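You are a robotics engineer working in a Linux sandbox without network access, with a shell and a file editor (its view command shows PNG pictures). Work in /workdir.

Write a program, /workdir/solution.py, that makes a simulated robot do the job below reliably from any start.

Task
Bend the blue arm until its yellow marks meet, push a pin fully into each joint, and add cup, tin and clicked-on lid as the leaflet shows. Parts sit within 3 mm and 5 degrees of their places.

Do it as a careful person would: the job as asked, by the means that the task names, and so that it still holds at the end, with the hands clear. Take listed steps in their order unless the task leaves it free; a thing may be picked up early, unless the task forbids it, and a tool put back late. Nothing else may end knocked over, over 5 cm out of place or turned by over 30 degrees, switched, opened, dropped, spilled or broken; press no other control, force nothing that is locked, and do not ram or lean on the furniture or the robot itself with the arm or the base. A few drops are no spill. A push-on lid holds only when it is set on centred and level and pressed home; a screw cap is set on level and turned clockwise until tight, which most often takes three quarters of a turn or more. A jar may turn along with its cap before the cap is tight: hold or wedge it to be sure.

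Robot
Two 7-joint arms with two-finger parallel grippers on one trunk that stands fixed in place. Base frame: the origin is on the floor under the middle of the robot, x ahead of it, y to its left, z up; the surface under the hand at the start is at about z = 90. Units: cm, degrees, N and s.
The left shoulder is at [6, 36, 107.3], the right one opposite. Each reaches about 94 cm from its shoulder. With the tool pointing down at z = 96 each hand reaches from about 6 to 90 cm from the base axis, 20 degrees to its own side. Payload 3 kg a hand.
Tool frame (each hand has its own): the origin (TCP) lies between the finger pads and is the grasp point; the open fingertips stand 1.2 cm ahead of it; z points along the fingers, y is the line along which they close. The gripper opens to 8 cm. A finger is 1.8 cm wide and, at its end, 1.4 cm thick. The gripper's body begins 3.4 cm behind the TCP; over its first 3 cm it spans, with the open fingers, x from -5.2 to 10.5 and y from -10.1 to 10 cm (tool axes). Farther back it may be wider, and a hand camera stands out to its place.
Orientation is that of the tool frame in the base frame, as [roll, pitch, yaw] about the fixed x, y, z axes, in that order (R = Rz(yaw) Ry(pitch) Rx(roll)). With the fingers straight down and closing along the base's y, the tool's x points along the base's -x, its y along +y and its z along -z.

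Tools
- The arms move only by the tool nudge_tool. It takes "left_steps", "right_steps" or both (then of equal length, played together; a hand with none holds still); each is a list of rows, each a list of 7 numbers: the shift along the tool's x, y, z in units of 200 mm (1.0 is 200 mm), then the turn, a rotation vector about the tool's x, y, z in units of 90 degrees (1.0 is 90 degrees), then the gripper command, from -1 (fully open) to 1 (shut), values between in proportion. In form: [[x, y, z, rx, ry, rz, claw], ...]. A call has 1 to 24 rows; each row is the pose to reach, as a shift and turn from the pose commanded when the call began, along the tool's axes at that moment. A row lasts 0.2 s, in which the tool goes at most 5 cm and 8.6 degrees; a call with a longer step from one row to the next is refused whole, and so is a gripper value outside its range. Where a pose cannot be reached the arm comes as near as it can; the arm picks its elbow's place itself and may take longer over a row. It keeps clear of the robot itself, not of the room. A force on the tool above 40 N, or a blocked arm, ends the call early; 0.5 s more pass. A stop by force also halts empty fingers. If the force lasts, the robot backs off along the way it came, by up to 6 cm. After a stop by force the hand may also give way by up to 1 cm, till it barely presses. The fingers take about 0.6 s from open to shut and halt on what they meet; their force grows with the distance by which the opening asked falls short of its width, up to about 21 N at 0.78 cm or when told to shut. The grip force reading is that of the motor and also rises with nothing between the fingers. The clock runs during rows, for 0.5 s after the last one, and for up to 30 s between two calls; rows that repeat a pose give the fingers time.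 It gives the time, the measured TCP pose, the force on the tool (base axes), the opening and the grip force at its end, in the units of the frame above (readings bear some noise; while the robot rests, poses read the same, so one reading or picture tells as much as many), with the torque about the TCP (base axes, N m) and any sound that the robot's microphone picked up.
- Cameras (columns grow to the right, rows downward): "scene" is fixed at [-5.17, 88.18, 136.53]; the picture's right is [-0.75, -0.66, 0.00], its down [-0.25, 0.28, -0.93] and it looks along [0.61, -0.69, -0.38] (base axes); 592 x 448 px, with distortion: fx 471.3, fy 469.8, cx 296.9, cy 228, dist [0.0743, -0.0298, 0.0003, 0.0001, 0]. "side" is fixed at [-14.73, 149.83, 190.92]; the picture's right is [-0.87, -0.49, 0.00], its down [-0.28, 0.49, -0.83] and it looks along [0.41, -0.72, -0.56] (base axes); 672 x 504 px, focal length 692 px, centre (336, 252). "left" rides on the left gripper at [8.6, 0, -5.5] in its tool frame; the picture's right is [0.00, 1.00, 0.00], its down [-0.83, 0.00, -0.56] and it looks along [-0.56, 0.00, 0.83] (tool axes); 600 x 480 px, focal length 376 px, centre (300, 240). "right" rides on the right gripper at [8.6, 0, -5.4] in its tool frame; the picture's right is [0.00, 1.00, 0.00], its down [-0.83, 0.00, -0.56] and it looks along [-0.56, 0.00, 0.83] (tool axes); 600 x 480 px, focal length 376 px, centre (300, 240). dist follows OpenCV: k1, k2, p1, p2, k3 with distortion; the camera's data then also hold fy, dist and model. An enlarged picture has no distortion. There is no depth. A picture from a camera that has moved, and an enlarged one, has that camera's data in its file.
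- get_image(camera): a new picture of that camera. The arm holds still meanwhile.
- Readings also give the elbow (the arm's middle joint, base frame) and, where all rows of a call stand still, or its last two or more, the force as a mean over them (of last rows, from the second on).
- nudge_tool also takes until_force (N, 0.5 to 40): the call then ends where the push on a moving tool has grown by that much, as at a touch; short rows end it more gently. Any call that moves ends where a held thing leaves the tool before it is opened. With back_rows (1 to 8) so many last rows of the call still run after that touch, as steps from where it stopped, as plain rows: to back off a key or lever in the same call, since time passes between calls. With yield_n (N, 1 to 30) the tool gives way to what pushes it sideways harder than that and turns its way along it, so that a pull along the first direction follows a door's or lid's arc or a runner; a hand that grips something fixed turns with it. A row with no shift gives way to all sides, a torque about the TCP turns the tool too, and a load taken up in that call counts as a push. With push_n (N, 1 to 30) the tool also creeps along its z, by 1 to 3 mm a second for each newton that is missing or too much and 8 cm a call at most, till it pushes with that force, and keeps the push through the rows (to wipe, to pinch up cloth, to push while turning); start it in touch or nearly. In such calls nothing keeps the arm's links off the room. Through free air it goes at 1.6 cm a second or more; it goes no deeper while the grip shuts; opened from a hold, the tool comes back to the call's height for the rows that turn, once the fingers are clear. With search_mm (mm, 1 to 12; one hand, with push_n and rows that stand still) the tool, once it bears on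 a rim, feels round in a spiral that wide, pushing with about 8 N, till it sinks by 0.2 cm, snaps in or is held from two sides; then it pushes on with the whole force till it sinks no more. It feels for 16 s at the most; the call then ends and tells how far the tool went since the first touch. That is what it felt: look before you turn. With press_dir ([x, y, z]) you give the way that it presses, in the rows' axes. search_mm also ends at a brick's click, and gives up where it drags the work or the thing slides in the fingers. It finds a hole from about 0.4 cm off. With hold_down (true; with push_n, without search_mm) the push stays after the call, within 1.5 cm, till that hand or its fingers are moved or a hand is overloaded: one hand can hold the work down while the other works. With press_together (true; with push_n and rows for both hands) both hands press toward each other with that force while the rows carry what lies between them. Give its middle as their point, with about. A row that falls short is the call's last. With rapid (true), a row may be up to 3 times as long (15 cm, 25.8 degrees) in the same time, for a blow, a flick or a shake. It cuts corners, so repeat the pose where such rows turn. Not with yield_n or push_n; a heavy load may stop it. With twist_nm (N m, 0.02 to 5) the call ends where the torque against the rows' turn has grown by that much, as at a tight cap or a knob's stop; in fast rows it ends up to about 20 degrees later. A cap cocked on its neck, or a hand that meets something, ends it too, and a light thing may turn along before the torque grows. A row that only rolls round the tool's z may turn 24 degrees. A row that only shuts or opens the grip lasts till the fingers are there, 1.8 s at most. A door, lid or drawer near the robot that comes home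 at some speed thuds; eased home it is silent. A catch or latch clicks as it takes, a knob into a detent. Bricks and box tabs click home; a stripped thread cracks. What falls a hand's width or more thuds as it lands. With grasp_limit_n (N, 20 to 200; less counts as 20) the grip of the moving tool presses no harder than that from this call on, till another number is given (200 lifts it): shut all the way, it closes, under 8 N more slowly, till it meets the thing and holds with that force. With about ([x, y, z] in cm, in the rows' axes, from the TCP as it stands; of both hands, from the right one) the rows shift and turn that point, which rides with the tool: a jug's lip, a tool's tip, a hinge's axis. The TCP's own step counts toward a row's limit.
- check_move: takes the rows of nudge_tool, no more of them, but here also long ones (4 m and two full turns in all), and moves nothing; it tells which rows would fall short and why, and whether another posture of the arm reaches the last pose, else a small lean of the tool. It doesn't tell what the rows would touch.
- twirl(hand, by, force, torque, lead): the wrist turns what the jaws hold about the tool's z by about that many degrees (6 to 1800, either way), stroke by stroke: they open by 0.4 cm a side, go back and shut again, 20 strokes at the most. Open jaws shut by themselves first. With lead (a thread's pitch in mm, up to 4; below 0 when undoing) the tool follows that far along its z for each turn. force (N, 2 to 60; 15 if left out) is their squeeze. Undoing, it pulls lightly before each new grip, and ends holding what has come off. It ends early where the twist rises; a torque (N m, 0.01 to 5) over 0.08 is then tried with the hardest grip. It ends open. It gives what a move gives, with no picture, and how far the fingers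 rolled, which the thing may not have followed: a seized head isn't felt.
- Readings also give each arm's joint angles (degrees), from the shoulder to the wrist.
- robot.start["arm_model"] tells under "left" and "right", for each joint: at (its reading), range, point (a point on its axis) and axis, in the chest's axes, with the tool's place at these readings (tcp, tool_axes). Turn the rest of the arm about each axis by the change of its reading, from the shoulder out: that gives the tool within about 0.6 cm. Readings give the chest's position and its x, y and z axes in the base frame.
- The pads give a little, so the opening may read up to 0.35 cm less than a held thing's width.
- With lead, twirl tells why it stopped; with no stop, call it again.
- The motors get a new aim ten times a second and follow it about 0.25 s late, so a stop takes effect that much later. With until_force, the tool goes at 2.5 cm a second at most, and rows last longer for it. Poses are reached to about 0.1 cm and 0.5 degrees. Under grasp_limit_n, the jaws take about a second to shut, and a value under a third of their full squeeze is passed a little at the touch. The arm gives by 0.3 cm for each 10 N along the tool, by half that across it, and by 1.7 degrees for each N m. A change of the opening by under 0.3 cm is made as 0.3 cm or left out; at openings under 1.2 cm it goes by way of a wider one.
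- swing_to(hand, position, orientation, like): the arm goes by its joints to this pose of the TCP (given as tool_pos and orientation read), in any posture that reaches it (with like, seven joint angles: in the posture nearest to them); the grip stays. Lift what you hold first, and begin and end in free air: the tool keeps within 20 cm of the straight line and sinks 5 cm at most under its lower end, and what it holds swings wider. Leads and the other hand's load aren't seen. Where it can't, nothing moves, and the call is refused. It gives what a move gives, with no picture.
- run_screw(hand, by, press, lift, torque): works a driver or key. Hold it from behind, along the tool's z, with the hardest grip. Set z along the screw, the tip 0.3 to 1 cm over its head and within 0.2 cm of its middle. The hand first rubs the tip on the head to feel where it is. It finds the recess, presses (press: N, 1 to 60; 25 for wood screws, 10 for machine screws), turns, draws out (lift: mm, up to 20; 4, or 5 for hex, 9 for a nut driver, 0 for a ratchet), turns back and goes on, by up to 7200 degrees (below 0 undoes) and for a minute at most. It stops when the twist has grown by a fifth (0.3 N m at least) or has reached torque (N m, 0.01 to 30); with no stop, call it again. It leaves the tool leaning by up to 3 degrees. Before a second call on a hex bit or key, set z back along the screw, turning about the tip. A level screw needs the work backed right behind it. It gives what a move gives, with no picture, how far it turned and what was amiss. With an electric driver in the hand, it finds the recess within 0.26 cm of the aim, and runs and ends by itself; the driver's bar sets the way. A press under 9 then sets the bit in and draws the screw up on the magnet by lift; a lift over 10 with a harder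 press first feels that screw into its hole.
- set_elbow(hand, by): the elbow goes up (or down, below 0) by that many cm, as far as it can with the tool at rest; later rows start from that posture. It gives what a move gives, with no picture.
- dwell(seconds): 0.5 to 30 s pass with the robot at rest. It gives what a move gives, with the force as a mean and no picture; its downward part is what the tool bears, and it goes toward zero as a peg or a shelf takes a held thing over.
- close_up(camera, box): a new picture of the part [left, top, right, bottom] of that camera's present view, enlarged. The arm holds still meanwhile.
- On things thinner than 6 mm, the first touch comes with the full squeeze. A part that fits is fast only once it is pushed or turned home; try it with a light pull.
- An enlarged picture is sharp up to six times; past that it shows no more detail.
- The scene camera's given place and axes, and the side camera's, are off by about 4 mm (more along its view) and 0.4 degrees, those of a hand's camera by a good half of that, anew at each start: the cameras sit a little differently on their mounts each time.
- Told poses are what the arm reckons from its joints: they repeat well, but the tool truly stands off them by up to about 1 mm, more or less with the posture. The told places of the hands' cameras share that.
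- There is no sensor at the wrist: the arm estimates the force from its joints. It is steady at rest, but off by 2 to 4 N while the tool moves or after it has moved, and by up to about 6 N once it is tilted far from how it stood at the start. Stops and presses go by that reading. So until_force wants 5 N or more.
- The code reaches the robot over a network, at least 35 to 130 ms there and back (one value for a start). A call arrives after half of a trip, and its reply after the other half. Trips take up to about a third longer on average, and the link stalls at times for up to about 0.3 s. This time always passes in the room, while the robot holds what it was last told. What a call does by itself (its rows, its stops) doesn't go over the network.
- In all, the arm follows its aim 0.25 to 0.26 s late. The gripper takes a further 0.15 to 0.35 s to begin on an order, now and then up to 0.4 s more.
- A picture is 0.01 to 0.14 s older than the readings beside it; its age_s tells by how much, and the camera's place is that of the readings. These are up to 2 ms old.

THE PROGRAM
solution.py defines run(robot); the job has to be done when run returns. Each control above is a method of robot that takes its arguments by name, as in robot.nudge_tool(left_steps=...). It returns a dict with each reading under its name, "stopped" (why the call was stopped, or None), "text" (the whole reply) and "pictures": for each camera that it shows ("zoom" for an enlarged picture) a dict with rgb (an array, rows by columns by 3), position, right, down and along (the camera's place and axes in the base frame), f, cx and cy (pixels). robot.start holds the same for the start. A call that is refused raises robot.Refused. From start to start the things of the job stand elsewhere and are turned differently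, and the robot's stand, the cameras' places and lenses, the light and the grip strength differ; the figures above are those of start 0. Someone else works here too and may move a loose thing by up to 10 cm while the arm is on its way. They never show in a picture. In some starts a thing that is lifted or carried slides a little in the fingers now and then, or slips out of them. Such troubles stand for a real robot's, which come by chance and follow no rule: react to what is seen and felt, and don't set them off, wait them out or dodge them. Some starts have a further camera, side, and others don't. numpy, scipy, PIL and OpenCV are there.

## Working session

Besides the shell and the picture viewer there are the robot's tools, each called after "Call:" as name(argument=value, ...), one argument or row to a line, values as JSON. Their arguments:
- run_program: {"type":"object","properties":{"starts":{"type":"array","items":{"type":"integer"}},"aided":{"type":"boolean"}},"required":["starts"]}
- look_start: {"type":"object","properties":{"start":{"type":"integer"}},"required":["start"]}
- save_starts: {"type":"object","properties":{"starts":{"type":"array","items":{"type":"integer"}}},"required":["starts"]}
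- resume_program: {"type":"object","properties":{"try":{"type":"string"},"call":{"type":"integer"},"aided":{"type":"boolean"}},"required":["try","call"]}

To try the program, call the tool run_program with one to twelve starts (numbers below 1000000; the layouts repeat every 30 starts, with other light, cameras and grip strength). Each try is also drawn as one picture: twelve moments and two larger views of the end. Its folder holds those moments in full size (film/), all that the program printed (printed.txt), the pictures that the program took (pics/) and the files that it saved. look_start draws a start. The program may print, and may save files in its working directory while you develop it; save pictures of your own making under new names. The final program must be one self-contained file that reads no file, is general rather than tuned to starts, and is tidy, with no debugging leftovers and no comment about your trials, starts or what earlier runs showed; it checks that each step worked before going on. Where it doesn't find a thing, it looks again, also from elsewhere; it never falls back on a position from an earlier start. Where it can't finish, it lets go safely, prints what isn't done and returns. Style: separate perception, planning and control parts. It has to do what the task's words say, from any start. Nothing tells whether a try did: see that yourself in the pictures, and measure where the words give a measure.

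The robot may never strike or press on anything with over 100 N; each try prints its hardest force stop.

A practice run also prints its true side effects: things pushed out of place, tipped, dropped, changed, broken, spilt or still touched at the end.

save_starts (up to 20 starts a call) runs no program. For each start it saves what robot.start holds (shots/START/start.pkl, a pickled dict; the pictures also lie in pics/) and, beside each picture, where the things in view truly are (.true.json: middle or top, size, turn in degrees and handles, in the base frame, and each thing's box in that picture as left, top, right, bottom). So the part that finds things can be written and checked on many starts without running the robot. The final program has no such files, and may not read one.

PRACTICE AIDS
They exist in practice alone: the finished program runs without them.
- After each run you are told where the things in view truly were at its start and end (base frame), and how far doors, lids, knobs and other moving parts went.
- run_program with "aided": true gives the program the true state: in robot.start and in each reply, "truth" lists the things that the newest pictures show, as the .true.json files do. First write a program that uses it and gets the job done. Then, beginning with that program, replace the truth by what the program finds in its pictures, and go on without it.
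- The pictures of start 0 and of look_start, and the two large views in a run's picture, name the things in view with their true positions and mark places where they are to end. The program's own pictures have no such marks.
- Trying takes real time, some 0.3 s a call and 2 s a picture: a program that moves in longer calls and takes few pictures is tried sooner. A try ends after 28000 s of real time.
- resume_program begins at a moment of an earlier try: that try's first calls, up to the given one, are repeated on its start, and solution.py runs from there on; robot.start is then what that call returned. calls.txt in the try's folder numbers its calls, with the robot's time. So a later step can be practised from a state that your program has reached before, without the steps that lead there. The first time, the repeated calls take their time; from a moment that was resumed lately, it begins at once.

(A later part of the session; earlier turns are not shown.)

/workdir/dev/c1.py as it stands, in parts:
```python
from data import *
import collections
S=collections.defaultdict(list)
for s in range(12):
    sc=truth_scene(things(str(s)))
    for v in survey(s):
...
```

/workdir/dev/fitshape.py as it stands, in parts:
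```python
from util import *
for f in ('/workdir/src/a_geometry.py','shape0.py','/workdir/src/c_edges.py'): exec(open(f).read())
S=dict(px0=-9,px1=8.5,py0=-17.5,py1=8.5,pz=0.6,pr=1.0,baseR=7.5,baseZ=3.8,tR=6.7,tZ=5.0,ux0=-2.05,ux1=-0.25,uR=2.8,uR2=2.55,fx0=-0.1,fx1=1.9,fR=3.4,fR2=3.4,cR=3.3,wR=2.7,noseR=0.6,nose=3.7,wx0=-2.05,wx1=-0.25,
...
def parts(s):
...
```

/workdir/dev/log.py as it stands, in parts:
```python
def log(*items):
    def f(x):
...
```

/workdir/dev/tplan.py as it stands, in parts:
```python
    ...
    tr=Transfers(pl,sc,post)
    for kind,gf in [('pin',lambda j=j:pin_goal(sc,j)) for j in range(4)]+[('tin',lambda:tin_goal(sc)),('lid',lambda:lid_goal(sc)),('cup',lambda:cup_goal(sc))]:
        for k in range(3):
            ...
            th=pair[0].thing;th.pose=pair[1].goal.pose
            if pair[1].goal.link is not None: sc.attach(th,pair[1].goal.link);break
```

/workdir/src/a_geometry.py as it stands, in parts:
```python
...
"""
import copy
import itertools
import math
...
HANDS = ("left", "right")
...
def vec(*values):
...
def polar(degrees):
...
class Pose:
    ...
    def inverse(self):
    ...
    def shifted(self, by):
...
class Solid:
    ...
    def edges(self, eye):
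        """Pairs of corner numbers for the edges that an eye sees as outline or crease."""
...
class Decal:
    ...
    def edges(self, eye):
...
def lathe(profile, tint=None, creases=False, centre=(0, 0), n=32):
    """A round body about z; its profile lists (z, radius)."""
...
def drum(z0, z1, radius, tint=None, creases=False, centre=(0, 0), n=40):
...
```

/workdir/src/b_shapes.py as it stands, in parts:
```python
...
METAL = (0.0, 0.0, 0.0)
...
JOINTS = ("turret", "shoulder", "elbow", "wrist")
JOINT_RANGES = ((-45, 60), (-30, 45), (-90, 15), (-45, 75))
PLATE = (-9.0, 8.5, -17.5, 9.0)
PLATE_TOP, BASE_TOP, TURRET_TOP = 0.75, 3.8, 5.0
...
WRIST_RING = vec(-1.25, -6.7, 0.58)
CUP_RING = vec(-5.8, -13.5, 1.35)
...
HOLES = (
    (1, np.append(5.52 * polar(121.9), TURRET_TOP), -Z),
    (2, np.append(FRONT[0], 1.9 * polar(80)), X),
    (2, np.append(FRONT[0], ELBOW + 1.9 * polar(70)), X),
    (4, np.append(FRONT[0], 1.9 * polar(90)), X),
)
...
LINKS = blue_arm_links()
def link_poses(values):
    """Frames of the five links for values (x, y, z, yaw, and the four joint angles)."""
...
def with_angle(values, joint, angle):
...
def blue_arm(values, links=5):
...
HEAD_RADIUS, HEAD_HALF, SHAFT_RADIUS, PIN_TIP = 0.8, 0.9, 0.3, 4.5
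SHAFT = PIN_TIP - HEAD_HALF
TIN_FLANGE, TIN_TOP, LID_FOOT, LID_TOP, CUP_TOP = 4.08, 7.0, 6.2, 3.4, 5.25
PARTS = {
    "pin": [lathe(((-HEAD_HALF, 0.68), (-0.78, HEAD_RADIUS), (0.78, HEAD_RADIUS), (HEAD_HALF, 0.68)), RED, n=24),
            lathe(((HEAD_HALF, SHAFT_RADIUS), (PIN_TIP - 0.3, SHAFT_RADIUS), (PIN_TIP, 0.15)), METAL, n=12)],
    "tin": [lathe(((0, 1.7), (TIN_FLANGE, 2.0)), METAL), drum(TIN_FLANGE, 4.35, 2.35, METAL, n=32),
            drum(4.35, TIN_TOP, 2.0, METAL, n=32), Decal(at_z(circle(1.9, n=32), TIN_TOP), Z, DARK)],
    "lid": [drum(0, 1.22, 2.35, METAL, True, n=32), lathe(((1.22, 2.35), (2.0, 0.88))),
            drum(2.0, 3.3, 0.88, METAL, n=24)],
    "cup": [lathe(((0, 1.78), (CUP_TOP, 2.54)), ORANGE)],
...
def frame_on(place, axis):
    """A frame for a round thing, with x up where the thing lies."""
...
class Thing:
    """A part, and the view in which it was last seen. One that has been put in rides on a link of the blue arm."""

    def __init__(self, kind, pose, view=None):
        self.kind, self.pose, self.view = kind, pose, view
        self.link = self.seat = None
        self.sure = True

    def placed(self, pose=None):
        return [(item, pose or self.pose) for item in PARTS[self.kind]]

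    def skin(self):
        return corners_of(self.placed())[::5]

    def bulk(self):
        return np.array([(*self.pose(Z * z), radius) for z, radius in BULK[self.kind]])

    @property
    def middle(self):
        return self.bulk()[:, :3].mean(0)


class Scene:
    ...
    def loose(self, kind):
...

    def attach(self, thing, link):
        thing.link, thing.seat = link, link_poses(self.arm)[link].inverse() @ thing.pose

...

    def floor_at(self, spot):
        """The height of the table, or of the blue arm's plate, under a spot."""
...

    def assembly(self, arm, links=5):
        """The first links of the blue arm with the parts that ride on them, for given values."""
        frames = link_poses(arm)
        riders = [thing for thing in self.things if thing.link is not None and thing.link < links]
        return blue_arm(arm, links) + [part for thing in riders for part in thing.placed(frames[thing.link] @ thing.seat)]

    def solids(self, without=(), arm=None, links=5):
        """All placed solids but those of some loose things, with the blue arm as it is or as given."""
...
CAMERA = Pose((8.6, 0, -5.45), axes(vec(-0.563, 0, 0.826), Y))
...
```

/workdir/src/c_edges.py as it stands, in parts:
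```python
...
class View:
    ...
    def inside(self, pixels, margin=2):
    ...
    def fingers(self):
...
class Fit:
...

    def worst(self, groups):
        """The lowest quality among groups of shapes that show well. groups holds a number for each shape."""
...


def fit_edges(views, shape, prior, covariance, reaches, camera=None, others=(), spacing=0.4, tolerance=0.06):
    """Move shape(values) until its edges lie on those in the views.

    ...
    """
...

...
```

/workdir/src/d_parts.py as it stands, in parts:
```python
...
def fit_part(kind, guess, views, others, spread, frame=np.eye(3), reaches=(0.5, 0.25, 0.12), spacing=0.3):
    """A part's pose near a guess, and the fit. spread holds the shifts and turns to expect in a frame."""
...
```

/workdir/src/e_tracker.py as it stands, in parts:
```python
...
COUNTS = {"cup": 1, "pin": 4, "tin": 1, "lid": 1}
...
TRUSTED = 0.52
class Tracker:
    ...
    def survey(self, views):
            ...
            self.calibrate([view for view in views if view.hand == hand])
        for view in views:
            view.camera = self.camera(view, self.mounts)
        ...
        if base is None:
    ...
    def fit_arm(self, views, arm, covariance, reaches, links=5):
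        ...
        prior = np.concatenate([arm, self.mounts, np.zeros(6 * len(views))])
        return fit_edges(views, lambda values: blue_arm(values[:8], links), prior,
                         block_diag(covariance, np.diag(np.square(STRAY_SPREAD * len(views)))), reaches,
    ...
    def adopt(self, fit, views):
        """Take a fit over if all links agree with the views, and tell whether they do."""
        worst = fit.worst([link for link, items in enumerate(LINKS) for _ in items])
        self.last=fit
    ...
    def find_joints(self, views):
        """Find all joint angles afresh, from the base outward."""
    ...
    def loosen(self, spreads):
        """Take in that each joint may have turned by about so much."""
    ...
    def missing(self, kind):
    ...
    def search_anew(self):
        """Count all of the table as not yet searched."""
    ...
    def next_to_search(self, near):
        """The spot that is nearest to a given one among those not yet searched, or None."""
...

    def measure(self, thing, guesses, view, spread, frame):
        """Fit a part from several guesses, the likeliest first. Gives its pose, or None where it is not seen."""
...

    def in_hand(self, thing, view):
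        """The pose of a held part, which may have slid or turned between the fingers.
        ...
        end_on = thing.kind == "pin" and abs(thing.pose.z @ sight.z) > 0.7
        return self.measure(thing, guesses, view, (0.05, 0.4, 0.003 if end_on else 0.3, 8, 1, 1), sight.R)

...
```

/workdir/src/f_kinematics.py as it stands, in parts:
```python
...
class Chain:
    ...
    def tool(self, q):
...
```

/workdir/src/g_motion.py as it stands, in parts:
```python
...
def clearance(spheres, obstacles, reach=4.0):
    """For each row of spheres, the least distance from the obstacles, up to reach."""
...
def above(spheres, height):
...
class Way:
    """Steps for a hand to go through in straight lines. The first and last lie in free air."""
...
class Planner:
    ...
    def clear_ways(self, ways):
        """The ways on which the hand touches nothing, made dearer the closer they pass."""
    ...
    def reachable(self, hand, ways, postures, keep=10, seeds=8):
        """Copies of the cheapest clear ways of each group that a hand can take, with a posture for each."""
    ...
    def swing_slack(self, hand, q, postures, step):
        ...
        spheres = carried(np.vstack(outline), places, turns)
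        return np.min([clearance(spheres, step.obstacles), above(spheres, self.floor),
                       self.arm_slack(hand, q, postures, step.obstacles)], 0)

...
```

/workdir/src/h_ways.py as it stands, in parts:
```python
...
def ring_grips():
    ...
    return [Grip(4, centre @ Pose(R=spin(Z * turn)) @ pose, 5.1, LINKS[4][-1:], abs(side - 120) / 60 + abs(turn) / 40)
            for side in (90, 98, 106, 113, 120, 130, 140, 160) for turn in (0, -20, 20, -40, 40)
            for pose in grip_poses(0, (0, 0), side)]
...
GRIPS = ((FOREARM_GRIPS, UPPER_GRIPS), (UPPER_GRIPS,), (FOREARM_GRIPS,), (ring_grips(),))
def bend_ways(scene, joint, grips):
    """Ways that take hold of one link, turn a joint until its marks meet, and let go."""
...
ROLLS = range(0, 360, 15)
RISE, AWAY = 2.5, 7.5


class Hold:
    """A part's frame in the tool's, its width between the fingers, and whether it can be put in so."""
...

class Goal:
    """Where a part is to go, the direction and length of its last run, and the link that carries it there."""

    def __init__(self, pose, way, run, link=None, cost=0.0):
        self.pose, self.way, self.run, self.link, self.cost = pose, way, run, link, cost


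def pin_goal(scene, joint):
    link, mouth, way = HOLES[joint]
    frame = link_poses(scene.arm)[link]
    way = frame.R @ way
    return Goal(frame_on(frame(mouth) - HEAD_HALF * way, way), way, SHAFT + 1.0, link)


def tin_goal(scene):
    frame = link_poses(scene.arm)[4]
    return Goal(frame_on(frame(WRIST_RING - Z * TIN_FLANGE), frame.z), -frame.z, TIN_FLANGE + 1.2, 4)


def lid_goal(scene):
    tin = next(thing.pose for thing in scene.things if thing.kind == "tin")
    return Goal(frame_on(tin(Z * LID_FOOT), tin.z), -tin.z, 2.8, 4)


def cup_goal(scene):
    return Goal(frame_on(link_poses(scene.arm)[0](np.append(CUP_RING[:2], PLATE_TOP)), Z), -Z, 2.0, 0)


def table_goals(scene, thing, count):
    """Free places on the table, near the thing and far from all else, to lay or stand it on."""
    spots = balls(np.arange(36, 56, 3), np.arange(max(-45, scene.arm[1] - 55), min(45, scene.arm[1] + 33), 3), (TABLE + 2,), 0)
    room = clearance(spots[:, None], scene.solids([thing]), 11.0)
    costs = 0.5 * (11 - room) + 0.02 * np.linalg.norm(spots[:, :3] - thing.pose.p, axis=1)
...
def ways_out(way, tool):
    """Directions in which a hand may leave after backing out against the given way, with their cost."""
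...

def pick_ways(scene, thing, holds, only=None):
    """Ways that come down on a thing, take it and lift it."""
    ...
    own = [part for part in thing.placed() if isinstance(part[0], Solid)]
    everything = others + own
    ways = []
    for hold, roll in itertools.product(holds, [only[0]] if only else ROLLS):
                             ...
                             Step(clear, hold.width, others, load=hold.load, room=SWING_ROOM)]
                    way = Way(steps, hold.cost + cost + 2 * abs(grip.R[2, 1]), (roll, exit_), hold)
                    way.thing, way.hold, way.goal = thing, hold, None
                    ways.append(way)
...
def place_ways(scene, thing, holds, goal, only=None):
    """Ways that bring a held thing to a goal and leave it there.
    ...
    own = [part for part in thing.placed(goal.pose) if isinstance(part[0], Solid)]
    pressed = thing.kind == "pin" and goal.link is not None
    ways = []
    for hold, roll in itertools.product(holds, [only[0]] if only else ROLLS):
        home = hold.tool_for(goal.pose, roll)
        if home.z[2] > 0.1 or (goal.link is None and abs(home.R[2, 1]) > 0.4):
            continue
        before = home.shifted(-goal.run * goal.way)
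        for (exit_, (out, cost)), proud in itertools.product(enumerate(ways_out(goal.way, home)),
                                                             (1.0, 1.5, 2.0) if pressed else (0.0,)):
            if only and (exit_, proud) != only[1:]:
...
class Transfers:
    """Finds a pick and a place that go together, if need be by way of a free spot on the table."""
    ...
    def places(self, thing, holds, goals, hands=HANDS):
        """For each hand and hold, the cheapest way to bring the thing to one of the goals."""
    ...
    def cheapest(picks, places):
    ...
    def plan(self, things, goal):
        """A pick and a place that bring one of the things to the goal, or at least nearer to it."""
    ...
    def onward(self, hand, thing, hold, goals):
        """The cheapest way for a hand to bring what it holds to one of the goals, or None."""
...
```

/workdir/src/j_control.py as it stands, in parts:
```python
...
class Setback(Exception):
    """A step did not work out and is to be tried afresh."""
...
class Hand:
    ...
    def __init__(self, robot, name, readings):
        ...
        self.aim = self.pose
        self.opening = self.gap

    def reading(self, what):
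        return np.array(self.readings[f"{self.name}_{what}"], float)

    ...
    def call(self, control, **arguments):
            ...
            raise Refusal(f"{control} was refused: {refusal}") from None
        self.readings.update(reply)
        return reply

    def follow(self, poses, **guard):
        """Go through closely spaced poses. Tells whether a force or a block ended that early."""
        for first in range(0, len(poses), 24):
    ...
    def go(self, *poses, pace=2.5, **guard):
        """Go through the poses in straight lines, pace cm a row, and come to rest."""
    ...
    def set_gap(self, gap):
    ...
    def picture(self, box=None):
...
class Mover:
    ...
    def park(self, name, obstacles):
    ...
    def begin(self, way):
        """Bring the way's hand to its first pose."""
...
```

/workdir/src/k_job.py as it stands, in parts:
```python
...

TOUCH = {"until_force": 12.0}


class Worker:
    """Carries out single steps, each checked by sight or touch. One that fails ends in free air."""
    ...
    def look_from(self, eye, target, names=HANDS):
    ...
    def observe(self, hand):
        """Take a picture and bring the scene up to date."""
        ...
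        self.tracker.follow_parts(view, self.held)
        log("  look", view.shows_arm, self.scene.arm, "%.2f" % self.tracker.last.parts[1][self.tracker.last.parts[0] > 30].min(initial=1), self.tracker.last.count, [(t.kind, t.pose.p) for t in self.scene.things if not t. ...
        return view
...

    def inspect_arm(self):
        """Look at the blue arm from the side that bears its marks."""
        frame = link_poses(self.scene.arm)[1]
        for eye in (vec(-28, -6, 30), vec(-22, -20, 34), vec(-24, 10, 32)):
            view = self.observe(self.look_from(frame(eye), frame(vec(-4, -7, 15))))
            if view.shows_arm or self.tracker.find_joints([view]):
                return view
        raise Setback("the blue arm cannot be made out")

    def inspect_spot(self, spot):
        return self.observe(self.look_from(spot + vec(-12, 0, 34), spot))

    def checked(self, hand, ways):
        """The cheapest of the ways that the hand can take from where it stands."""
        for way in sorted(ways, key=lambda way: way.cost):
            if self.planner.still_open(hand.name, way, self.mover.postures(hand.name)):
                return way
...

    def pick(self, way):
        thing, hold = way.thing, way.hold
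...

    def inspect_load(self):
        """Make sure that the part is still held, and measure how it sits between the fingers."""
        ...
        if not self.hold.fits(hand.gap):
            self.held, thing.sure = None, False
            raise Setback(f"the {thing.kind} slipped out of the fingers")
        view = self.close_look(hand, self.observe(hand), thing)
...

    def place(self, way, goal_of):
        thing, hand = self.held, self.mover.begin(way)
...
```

View /tmp/m.png

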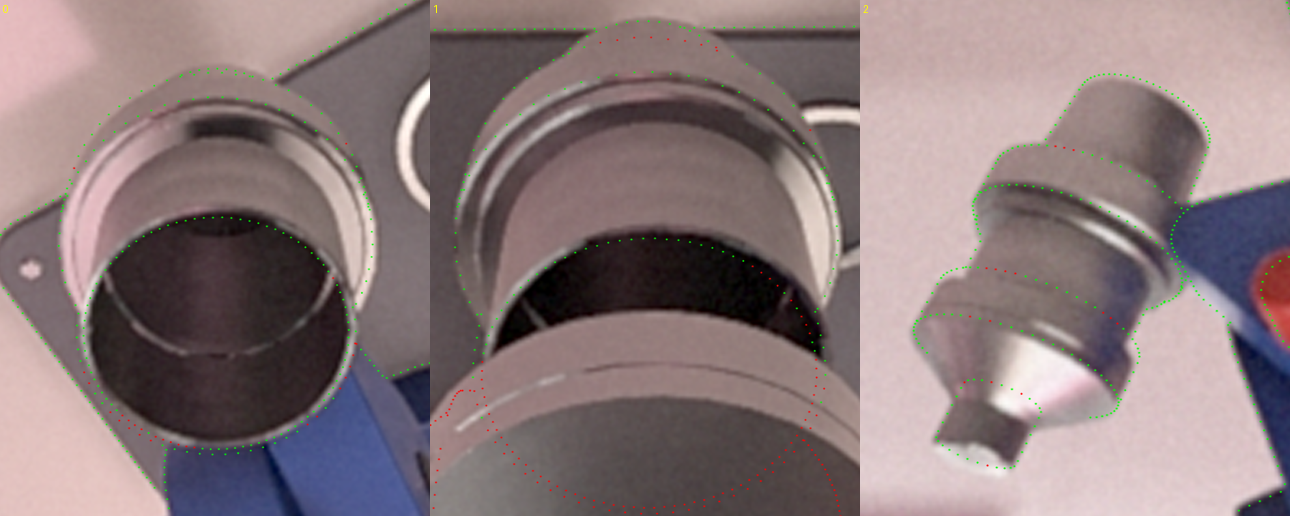

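```bash
cd /workdir && python3 - <<'EOF'
p='src/b_shapes.py';s=open(p).read()
s=s.replace("drum(2.0, 3.3, 0.88, METAL, n=24)]","lathe(((2.0, 0.88), (LID_TOP - 0.12, 0.88), (LID_TOP, 0.76)), METAL, n=24)]")
s=s.replace('''JOINT_RANGES = (''','''# How far a pinned level joint gives under a load.
PLAY = 3.9
JOINT_RANGES = (''')
s=s.replace('''    """A part, and the view in which it was last seen. One that has been put in rides on a link of the blue arm."""
''','''    """A part, and the view in which it was last seen. One that fills a slot rides on a link of the blue arm."""
''')
s=s.replace('''        self.link = self.seat = None
        self.sure = True
''','''        self.slot = self.link = self.seat = None
        self.sure, self.confirmed = True, False
''')
a=s.index('    def attach(');b=s.index('    def floor_at')
s=s[:a]+'''    def riders(self):
        return [thing for thing in self.things if thing.link is not None]

    def filled(self, slot):
        return any(thing.slot == slot for thing in self.things)

    def attach(self, thing, slot, link):
        thing.slot, thing.link, thing.confirmed = slot, link, False
        thing.seat = link_poses(self.arm)[link].inverse() @ thing.pose

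    def lose(self, thing):
        thing.slot, thing.link, thing.sure = None, None, False

    def set_arm(self, values):
        self.arm = np.array(values, float)
        for thing in self.riders():
            thing.pose = link_poses(self.arm)[thing.link] @ thing.seat

'''+s[b:]
s=s.replace('''        riders = [thing for thing in self.things if thing.link is not None and thing.link < links]
        return blue_arm(arm, links) + [part for thing in riders for part in thing.placed(frames[thing.link] @ thing.seat)]
''','''        return blue_arm(arm, links) + [part for thing in self.riders() if thing.link < links
                                       for part in thing.placed(frames[thing.link] @ thing.seat)]
''')
open(p,'w').write(s)

p='src/c_edges.py';s=open(p).read()
a=s.index('    def worst(');b=s.index('def fit_edges')
s=s[:a]+'''    def by_group(self, sizes):
        """For consecutive groups of so many shapes: how many edge points show, and which share of them agrees."""
        group = np.repeat(np.arange(len(sizes)), sizes)[np.concatenate([edges.owner for edges in self.edges])]
        shown = np.bincount(group, minlength=len(sizes))
        return shown, np.bincount(group, np.concatenate(self.agree), len(sizes)) / np.maximum(shown, 1)


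'''+s[b:]
open(p,'w').write(s)

p='src/e_tracker.py';s=open(p).read()
s=s.replace("lambda values: blue_arm(values[:8], links), prior,","lambda values: self.scene.assembly(values[:8], links), prior,")
a=s.index('        worst = fit.worst');b=s.index('        for view in views:',a)
s=s[:a]+'''        riders = self.scene.riders()
        shown, shares = fit.by_group([len(items) for items in LINKS] + [len(PARTS[thing.kind]) for thing in riders])
        self.last=fit;fit.parts=(shown,shares)
        good = fit.quality > 0.6 and fit.count > 40 and (shares[:5][shown[:5] > 30] > 0.5).all()
        if good:
            self.covariance, self.mounts = fit.covariance[:20, :20], fit.values[8:20]
            self.offset[:3] = -views[0].tool.R @ fit.values[20:23] * (len(views) == 1)
            self.scene.set_arm(fit.values[:8] + self.offset)
            for thing, count, share in zip(riders, shown[5:], shares[5:]):
                if count > 12:
                    thing.confirmed = share > (0.3 if thing.confirmed else 0.5)
'''+s[b:]
a=s.index('    def measure(');b=s.index('    def in_hand')
s=s[:a]+s[b:]
a=s.index('        return self.measure(thing, guesses, view, (0.05')
s=s[:a]+'''        spread = (0.05, 0.4, 0.003 if end_on else 0.3, 8, 1, 1)
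        others = self.scene.solids([thing])
        fits = [fit_part(thing.kind, guess, [view], others, spread, sight.R, (0.5, 0.25, 0.12, 0.08), 0.12)
                for guess in guesses]
        best = max(fit.count * fit.quality for _, fit in fits)
        pose, fit = next(pair for pair in fits if pair[1].count * pair[1].quality >= 0.85 * best)
        self.last=fit
        return pose if fit.quality > TRUSTED and fit.count > 25 else None
'''
open(p,'w').write(s)

p='src/g_motion.py';s=open(p).read()
s=s.replace('''        return np.min([clearance(spheres, step.obstacles), above(spheres, self.floor),
''','''        over_table = places[:, 0] - (-np.inf if step.load is None else AREA_X[0])
        return np.min([clearance(spheres, step.obstacles), above(spheres, self.floor), over_table,
''')
open(p,'w').write(s)

p='src/h_ways.py';s=open(p).read()
s=s.replace("for side in (90, 98, 106, 113, 120, 130, 140, 160) for turn","for side in (90, 98, 106, 113, 120, 130, 140, 160, 170, 180) for turn")
a=s.index('class Goal:');b=s.index('def table_goals')
s=s[:a]+'''class Goal:
    """Where a part is to go, the direction and length of its last run, and the slot and link that take it."""

    def __init__(self, pose, way, run, slot=None, link=None, cost=0.0):
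        self.pose, self.way, self.run, self.slot, self.link, self.cost = pose, way, run, slot, link, cost


# The places for the parts, in the leaflet's order.
SLOTS = tuple(f"{joint} pin" for joint in JOINTS) + ("tin", "lid", "cup")


def slot_goal(scene, slot):
    frames = link_poses(scene.arm)
    if slot == "cup":
        return Goal(frame_on(frames[0](np.append(CUP_RING[:2], PLATE_TOP)), Z), -Z, 2.0, slot, 0)
    if slot in ("tin", "lid"):
        foot, run = (0.0, TIN_FLANGE + 1.2) if slot == "tin" else (LID_FOOT, 2.6)
        up = frames[4].z
        return Goal(frame_on(frames[4](WRIST_RING) + (foot - TIN_FLANGE) * up, up), -up, run, slot, 4)
    link, mouth, way = HOLES[SLOTS.index(slot)]
    way = frames[link].R @ way
    return Goal(frame_on(frames[link](mouth) - HEAD_HALF * way, way), way, SHAFT + 1.0, slot, link)


def sinking(arm, tool):
    """The blue arm's values once a load on its ring has used up the play, and the poses that follow the ring there."""
    sunk = np.concatenate([arm[:5], np.full(3, PLAY)])
    seat = link_poses(arm)[4].inverse() @ tool
    return sunk, [link_poses(values)[4] @ seat for values in np.linspace(arm, sunk, 5)[1:]]


'''+s[b:]
s=s.replace('''def pick_ways(scene, thing, holds, only=None):''','''def in_sight(tool, point):
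    """Whether a hand's camera has a point well within its picture."""
    across, down, along = (tool @ CAMERA).inverse()(point)
    return abs(across) < 0.6 * along and -0.45 * along < down < 0.3 * along


def pick_ways(scene, thing, holds, only=None):''')
s=s.replace('''                    way = Way(steps, hold.cost + cost + 2 * abs(grip.R[2, 1]), (roll, exit_), hold)
''','''                    cost += hold.cost + 2 * abs(grip.R[2, 1]) + (not in_sight(clear, middle))
                    way = Way(steps, cost, (roll, exit_), hold)
''')
s=s.replace('''    everything = others + own
''','''    everything, middle = others + own, thing.middle
''')
s=s.replace('''    pressed = thing.kind == "pin" and goal.link is not None
''','''    pressed = thing.kind == "pin" and goal.slot is not None
    prouds = (1.0, 1.5, 2.0) if pressed else (LID_PROUD,) if goal.slot == "lid" else (0.0,)
''')
s=s.replace('''itertools.product(enumerate(ways_out(goal.way, home)),
                                                             (1.0, 1.5, 2.0) if pressed else (0.0,)):''','''itertools.product(enumerate(ways_out(goal.way, home)), prouds):''')
s=s.replace("RISE, AWAY = 2.5, 7.5\n","RISE, AWAY = 2.5, 7.5\n# How far above its seat the lid comes to rest before it is pressed.\nLID_PROUD = 0.3\n")
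s=s.replace("(goal.link is None and abs","(goal.slot is None and abs")
open(p,'w').write(s)

p='src/j_control.py';s=open(p).read()
s=s.replace('''        self.opening = self.gap

''','''        self.opening = self.gap
        self.heard = ""

''',1)
s=s.replace('''        self.readings.update(reply)
        return reply
''','''        self.readings.update(reply)
        self.heard += "".join(line for line in reply["text"].splitlines() if line.startswith("heard"))
        if "heard" in reply["text"]: log("  HEARD", [line for line in reply["text"].splitlines() if line.startswith("heard")])
        return reply
''')
open(p,'w').write(s)

p='src/k_job.py';s=open(p).read()
a=s.index('    def inspect_arm');b=s.index('    def inspect_spot')
s=s[:a]+'''    def inspect_arm(self):
        """Look at the blue arm from the side that bears its marks, and see that its parts are in place."""
        frame, seen = link_poses(self.scene.arm)[1], False
        for eye in ARM_EYES:
            view = self.observe(self.look_from(frame(eye), frame(vec(-4, -7, 15))))
            seen = view.shows_arm or self.tracker.find_joints([view]) or seen
            if seen and all(thing.confirmed for thing in self.scene.riders()):
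                return
        if not seen:
            raise Setback("the blue arm cannot be made out")
        for thing in self.scene.riders():
            if not thing.confirmed:
                print(f"The {thing.slot} is not seen in its place.")
                self.scene.lose(thing)

'''+s[b:]
s=s.replace('''TOUCH = {"until_force": 12.0}
''','''TOUCH = {"until_force": 12.0}
# Places from which the camera sees the marks, in the turret's frame.
ARM_EYES = (vec(-28, -6, 30), vec(-22, -20, 34), vec(-24, 10, 32))
''')
a=s.index('    def pick(');b=s.index('    def inspect_load')
s=s[:a]+'''    def sighted(self, hand, way):
        """The poses of a way to pick a thing up, for the place where a new picture shows it."""
        thing, expected = way.thing, way.steps[2].pose(way.hold.seat.p)
        view = self.observe(hand)
        log("  seen", thing.view is view, thing.pose.p, thing.pose.z)
        if not thing.sure or np.linalg.norm(thing.pose.p - expected) > 2:
            raise Setback(f"the {thing.kind} is not where it was")
        return self.checked(hand, pick_ways(self.scene, thing, [way.hold], way.choice)).poses[:3]

    def pick(self, way):
        thing, hold = way.thing, way.hold
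        hand = self.mover.begin(way)
        log("pick", thing.kind, thing.pose.p, hand.name, hand.joints, way.cost, hold.seat.z, hold.width, way.choice)
        hand.set_gap(8.0)
        clear, raised, grip = self.sighted(hand, way)
        hand.set_gap(hold.opening)
        try:
            if hand.go(clear, raised, pace=0.5, **TOUCH):
                raise Setback(f"the hand met something above the {thing.kind}")
            clear, raised, grip = self.sighted(hand, way)
            if hand.go(raised, grip, pace=0.4, **TOUCH):
                raise Setback(f"the hand met something at the {thing.kind}")
            hand.set_gap(0.0)
            log("  grip", hand.gap, hand.force)
            if not hold.fits(hand.gap):
                raise Setback(f"the {thing.kind} is not between the fingers")
        except Setback:
            hand.set_gap(hold.opening)
            hand.go(raised, clear, pace=1.0)
            hand.set_gap(8.0)
            self.observe(hand)
            raise
        self.held, self.hold, self.carrier = thing, hold, hand
        hand.go(raised, clear, pace=1.0)
        self.inspect_load()

'''+s[b:]
s=s.replace('''            self.held, thing.sure = None, False
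''','''            self.held = None
            self.scene.lose(thing)
''')
a=s.index('    def place(')
s=s[:a]+'''    def lined_up(self, hand, way):
        """A way to put the held part down, for how it and its goal stand in a new picture."""
        self.inspect_load()
        goal = slot_goal(self.scene, way.goal.slot) if way.goal.slot else way.goal
        return self.checked(hand, place_ways(self.scene, self.held, [self.hold], goal, way.choice))

    def place(self, way):
        thing, hand = self.held, self.mover.begin(way)
        log("place", thing.kind, hand.joints, way.cost, way.choice, way.goal.pose.p)
        back = [hand.aim]
        try:
            way = self.lined_up(hand, way)
            back = way.poses[1::-1]
            if hand.go(*way.poses[:2], pace=0.5, **TOUCH):
                raise Setback(f"the {thing.kind} met something on its way")
            way = self.lined_up(hand, way)
            goal, (_, before, inside, *pressing, after, clear) = way.goal, way.poses
            hand.go(before)
            stopped = hand.go(inside, pace=0.2, until_force=9.0)
            short = (inside.p - hand.pose.p) @ goal.way
            log("  in", stopped, short, hand.force, goal.pose.p)
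            if short > 0.35 or not self.hold.fits(hand.gap):
                self.tracker.loosen((0.4, 0.7, 0.7, 0.7))
                raise Setback(f"the {thing.kind} did not go in")
            thing.pose = goal.pose
            if goal.slot == "lid":
                self.press_lid(hand)
        except Setback:
            hand.go(*back, pace=0.8)
            raise
        hand.set_gap(self.hold.opening)
        self.held = None
        try:
            if pressing:
                self.press_pin(hand, thing, goal, *pressing)
            if goal.slot:
                self.scene.attach(thing, goal.slot, goal.link)
                self.tracker.loosen((0.4, 1.0, 1.0, 1.0))
        finally:
            hand.go(after, clear, pace=1.0)

    def press_pin(self, hand, pin, goal, behind, home):
        """Push a pin home with the shut fingers. It is home where they are stopped at its seat."""
        hand.go(behind, pace=0.5)
        hand.set_gap(0.0)
        for force in (12.0, 25.0):
            stopped = hand.go(home.shifted((0.5 + 0.035 * force) * goal.way), pace=0.15, until_force=force)
            short = (home.p - hand.pose.p) @ goal.way
            log("  pressed", stopped, short, hand.force)
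            if -0.6 < short < 0.4:
                return
        self.scene.lose(pin)
        raise Setback("the pin did not go home")

    def press_lid(self, hand):
        """Follow the ring as it sinks by the joints' play, then press along the tin until the lid snaps."""
        sunk, poses = sinking(self.scene.arm, hand.aim)
        down, hand.heard = -link_poses(sunk)[4].z, ""
        hand.go(*poses, pace=0.2, until_force=15.0)
        self.scene.set_arm(sunk)
        self.tracker.loosen((0.4, 1.5, 1.5, 1.5))
        for _ in range(14):
            log("  lid", hand.pose.p, hand.force, hand.heard)
            if "snap" in hand.heard or "click" in hand.heard:
                self.held.pose = slot_goal(self.scene, "lid").pose
                return hand.go(hand.pose.shifted(-0.1 * down), pace=0.3)
            if -hand.force @ down > 33 or hand.go(hand.aim.shifted(0.2 * down), pace=0.1):
                break
        raise Setback("the lid did not click")


# --------------------------------------------------------------------------
# The job
# --------------------------------------------------------------------------

# How far from its mark each joint may stand before its pin is in, and after.
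MARK_TOLERANCE = {False: (0.8, 1.5, 1.5, 1.5), True: (2.0, 2.0, 2.0, 2.0)}
ATTEMPTS = 10


class Job:
    """Goes through the leaflet, always taking up the first step that is not done."""

    def __init__(self, robot):
        self.worker = Worker(robot)
        self.mover, self.tracker, self.scene = self.worker.mover, self.worker.tracker, self.worker.scene
        self.transfers = Transfers(self.mover.planner, self.scene, self.mover.postures)

    def undone(self):
        if self.scene.arm is None:
            return ["survey", *JOINTS, *SLOTS]
        bent = [name for joint, name in enumerate(JOINTS)
                if abs(self.scene.arm[4 + joint]) > MARK_TOLERANCE[self.scene.filled(SLOTS[joint])][joint]]
        return bent + [slot for slot in SLOTS if not self.scene.filled(slot)]

    def survey(self, attempt):
        self.worker.survey(np.append(3 * min(attempt, 1) * polar(140 * attempt), 0))
        for kind in COUNTS:
            self.search(kind, 4)

    def search(self, kind, looks):
        """Look for missing parts of a kind, beginning where they were last."""
        near = next((thing.pose.p for thing in self.scene.loose(kind) if not thing.sure), self.scene.arm[:3])
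        for _ in range(looks):
            spot = self.tracker.next_to_search(near) if self.tracker.missing(kind) > 0 else None
            if spot is None:
                return
            with contextlib.suppress(Setback):
                self.worker.inspect_spot(spot)

    def bend(self, joint):
        way = self.mover.cheapest([bend_ways(self.scene, joint, grips) for grips in GRIPS[joint]])
        if way is None:
            raise Setback("there is no way to take hold of it")
        try:
            self.worker.bend(joint, way)
        finally:
            self.worker.inspect_arm()

    def fetch(self, kind, goal):
        """Pick up a part for a goal. Gives the goal, or a stop on the way to it, that the grip was chosen for."""
        if not any(thing.sure for thing in self.scene.loose(kind)):
            self.tracker.search_anew()
            self.search(kind, 12)
        things = [thing for thing in self.scene.loose(kind) if thing.sure]
        if not things:
            raise Setback(f"no {kind} is to be seen")
        pair = self.transfers.plan(things, goal)
        if pair is None:
            raise Setback(f"there is no way to bring the {kind} to its place")
        self.worker.pick(pair[0])
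        return pair[1].goal

    def deliver(self, goals):
        """Bring the held part to one of the goals, or else put it down on the table."""
        worker = self.worker
        load = (worker.carrier.name, worker.held, worker.hold)
        way = self.transfers.onward(*load, goals) or self.transfers.onward(*load, table_goals(self.scene, worker.held, 4))
        if way is None:
            raise Setback(f"there is no way to put the {worker.held.kind} down")
        worker.place(way)
        if way.goal.slot:
            worker.inspect_arm()
        else:
            worker.carrier.set_gap(8.0)
            worker.observe(worker.carrier)

    def install(self, slot):
        goal = slot_goal(self.scene, slot)
        self.deliver([goal if self.worker.held else self.fetch(slot.split()[-1], goal)])

    def run(self):
        attempts, step = collections.Counter(), None
        while self.undone():
            step = step if self.worker.held else self.undone()[0]
            if attempts[step] == ATTEMPTS:
                break
            try:
                if step in SLOTS:
                    self.install(step)
                elif step in JOINTS:
                    self.bend(JOINTS.index(step))
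                else:
                    self.survey(attempts[step])
            except Setback as setback:
                print(f"{step.capitalize()}: {setback}.")
                log("SETBACK", setback)
            attempts[step] += 1
        self.finish()

    def finish(self):
        """Put down what is held, take the hands away and tell what is not done."""
        for _ in range(3):
            with contextlib.suppress(Setback):
                if self.worker.held:
                    self.deliver([])
                for name in HANDS:
                    self.mover.park(name, UNKNOWN if self.scene.arm is None else self.scene.solids())
                break
        print("Not done: " + ", ".join(self.undone()) + "." if self.undone() else "Done.")


def run(robot):
    Job(robot).run()
'''
s=s.replace('''"%.2f" % self.tracker.last.parts[1][self.tracker.last.parts[0] > 30].min(initial=1), self.tracker.last.count,''','''" ".join("%d" % min(9, 10 * q) if n > 12 else "-" for n, q in zip(*self.tracker.last.parts)), self.tracker.last.count,''')
open(p,'w').write(s)
p='src/a_geometry.py';s=open(p).read()
s=s.replace("import copy\n","import collections\nimport contextlib\nimport copy\n")
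open(p,'w').write(s)
p='dev/tplan.py';s=open(p).read()
a=s.index("    for kind,gf in");b=s.index("\n",a)
s=s[:a]+"    for kind,gf in [(slot.split()[-1],lambda slot=slot:slot_goal(sc,slot)) for slot in SLOTS]:"+s[b:]
s=s.replace("sc.attach(th,pair[1].goal.link)","sc.attach(th,pair[1].goal.slot,pair[1].goal.link)")
s=s.replace("            if pair[1].goal.link is not None: sc","""            if kind=='lid' and pair[1].goal.slot:
                sc.attach(th,'lid',4);sc.set_arm(np.r_[sc.arm[:5],4,4,4])
                for j in (1,2,3):
                    ways=[w for g in GRIPS[j] for w in pl.clear_ways(bend_ways(sc,j,g))];f=sorted([w for h in HANDS for w in pl.reachable(h,ways,post(h),24)],key=lambda w:w.cost)
                    print(' rebend',j,len(ways),len(f),'' if f else 'NONE!!!!!!')
                    if f: go(f[0],'bend')
                    sc.set_arm(with_angle(sc.arm,j,0))
                break
            if pair[1].goal.link is not None: sc""")
open(p,'w').write(s)
EOF
sh build.sh; cd dev; python3 tplan.py 1 | cut -c1-110 | tail -18
```

```text
  pin 1.0s [69. 24. 91.]
    pick left cost 1.28 hops 2 0.1s [ 5. 27.  5. 87.  5. 79. 26.] z [-0.25 -0.08 -0.97] x [-0.9 -0.3  0.3] (0,
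    place left cost 2.38 hops 4 0.4s [  53.   18.   -0.   95.  -30.   83. -124.] z [ 0.26  0.48 -0.84] x [ 1. 
  tin 2.6s [ 50. -27.  90.]
    pick right cost 0.40 hops 1 0.0s [ 18. -16.  -6. 138.  -2.  58. -17.] z [ 0.  0. -1.] x [-0.9 -0.5  0. ] (
    place right cost 1.77 hops 2 0.1s [ 20.   9.   4.  91.  -1.  80. -22.] z [ 0.  0. -1.] x [-0.7 -0.7  0. ] 
  lid 1.7s [ 63. -25.  90.]
    pick right cost 0.44 hops 2 0.1s [ -0.   8.  12. 115.  -2.  58. -63.] z [ 0.  0. -1.] x [-0.3 -1.   0. ] (
    place right cost 2.15 hops 2 0.1s [ 20.   9.   4.  89.  -1.  82. -22.] z [ 0.  0. -1.] x [-0.7 -0.7  0. ] 
 rebend 1 19 19 
    bend left cost 1.00 hops 1 0.0s [  5.   6.   0. 115.  72.  73.  63.] z [ 0.   -0.91 -0.41] x [ 0.  -0.4  0
 rebend 2 7 7 
    bend right cost 1.56 hops 1 0.0s [  8.   7.   2. 106.  64.  70.  74.] z [ 0.    0.86 -0.52] x [0.  0.5 0.9
 rebend 3 3 1 
    bend right cost 4.59 hops 2 0.4s [ -1.  39.  -7.  92.  79. 115.  46.] z [-0.34  0.94  0.07] x [-0.  -0.1  
  cup 1.0s [ 58. -44.  90.]
    pick right cost 4.04 hops 2 0.3s [  -2.   -3.  -22.  132.   53.   59. -117.] z [ 0.35  0.61 -0.71] x [-0.4
    place right cost 2.14 hops 2 0.7s [-59. -27.  91. 140. -17.   3.  58.] z [ 0.71 -0.   -0.71] x [-0.7  0.  
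```

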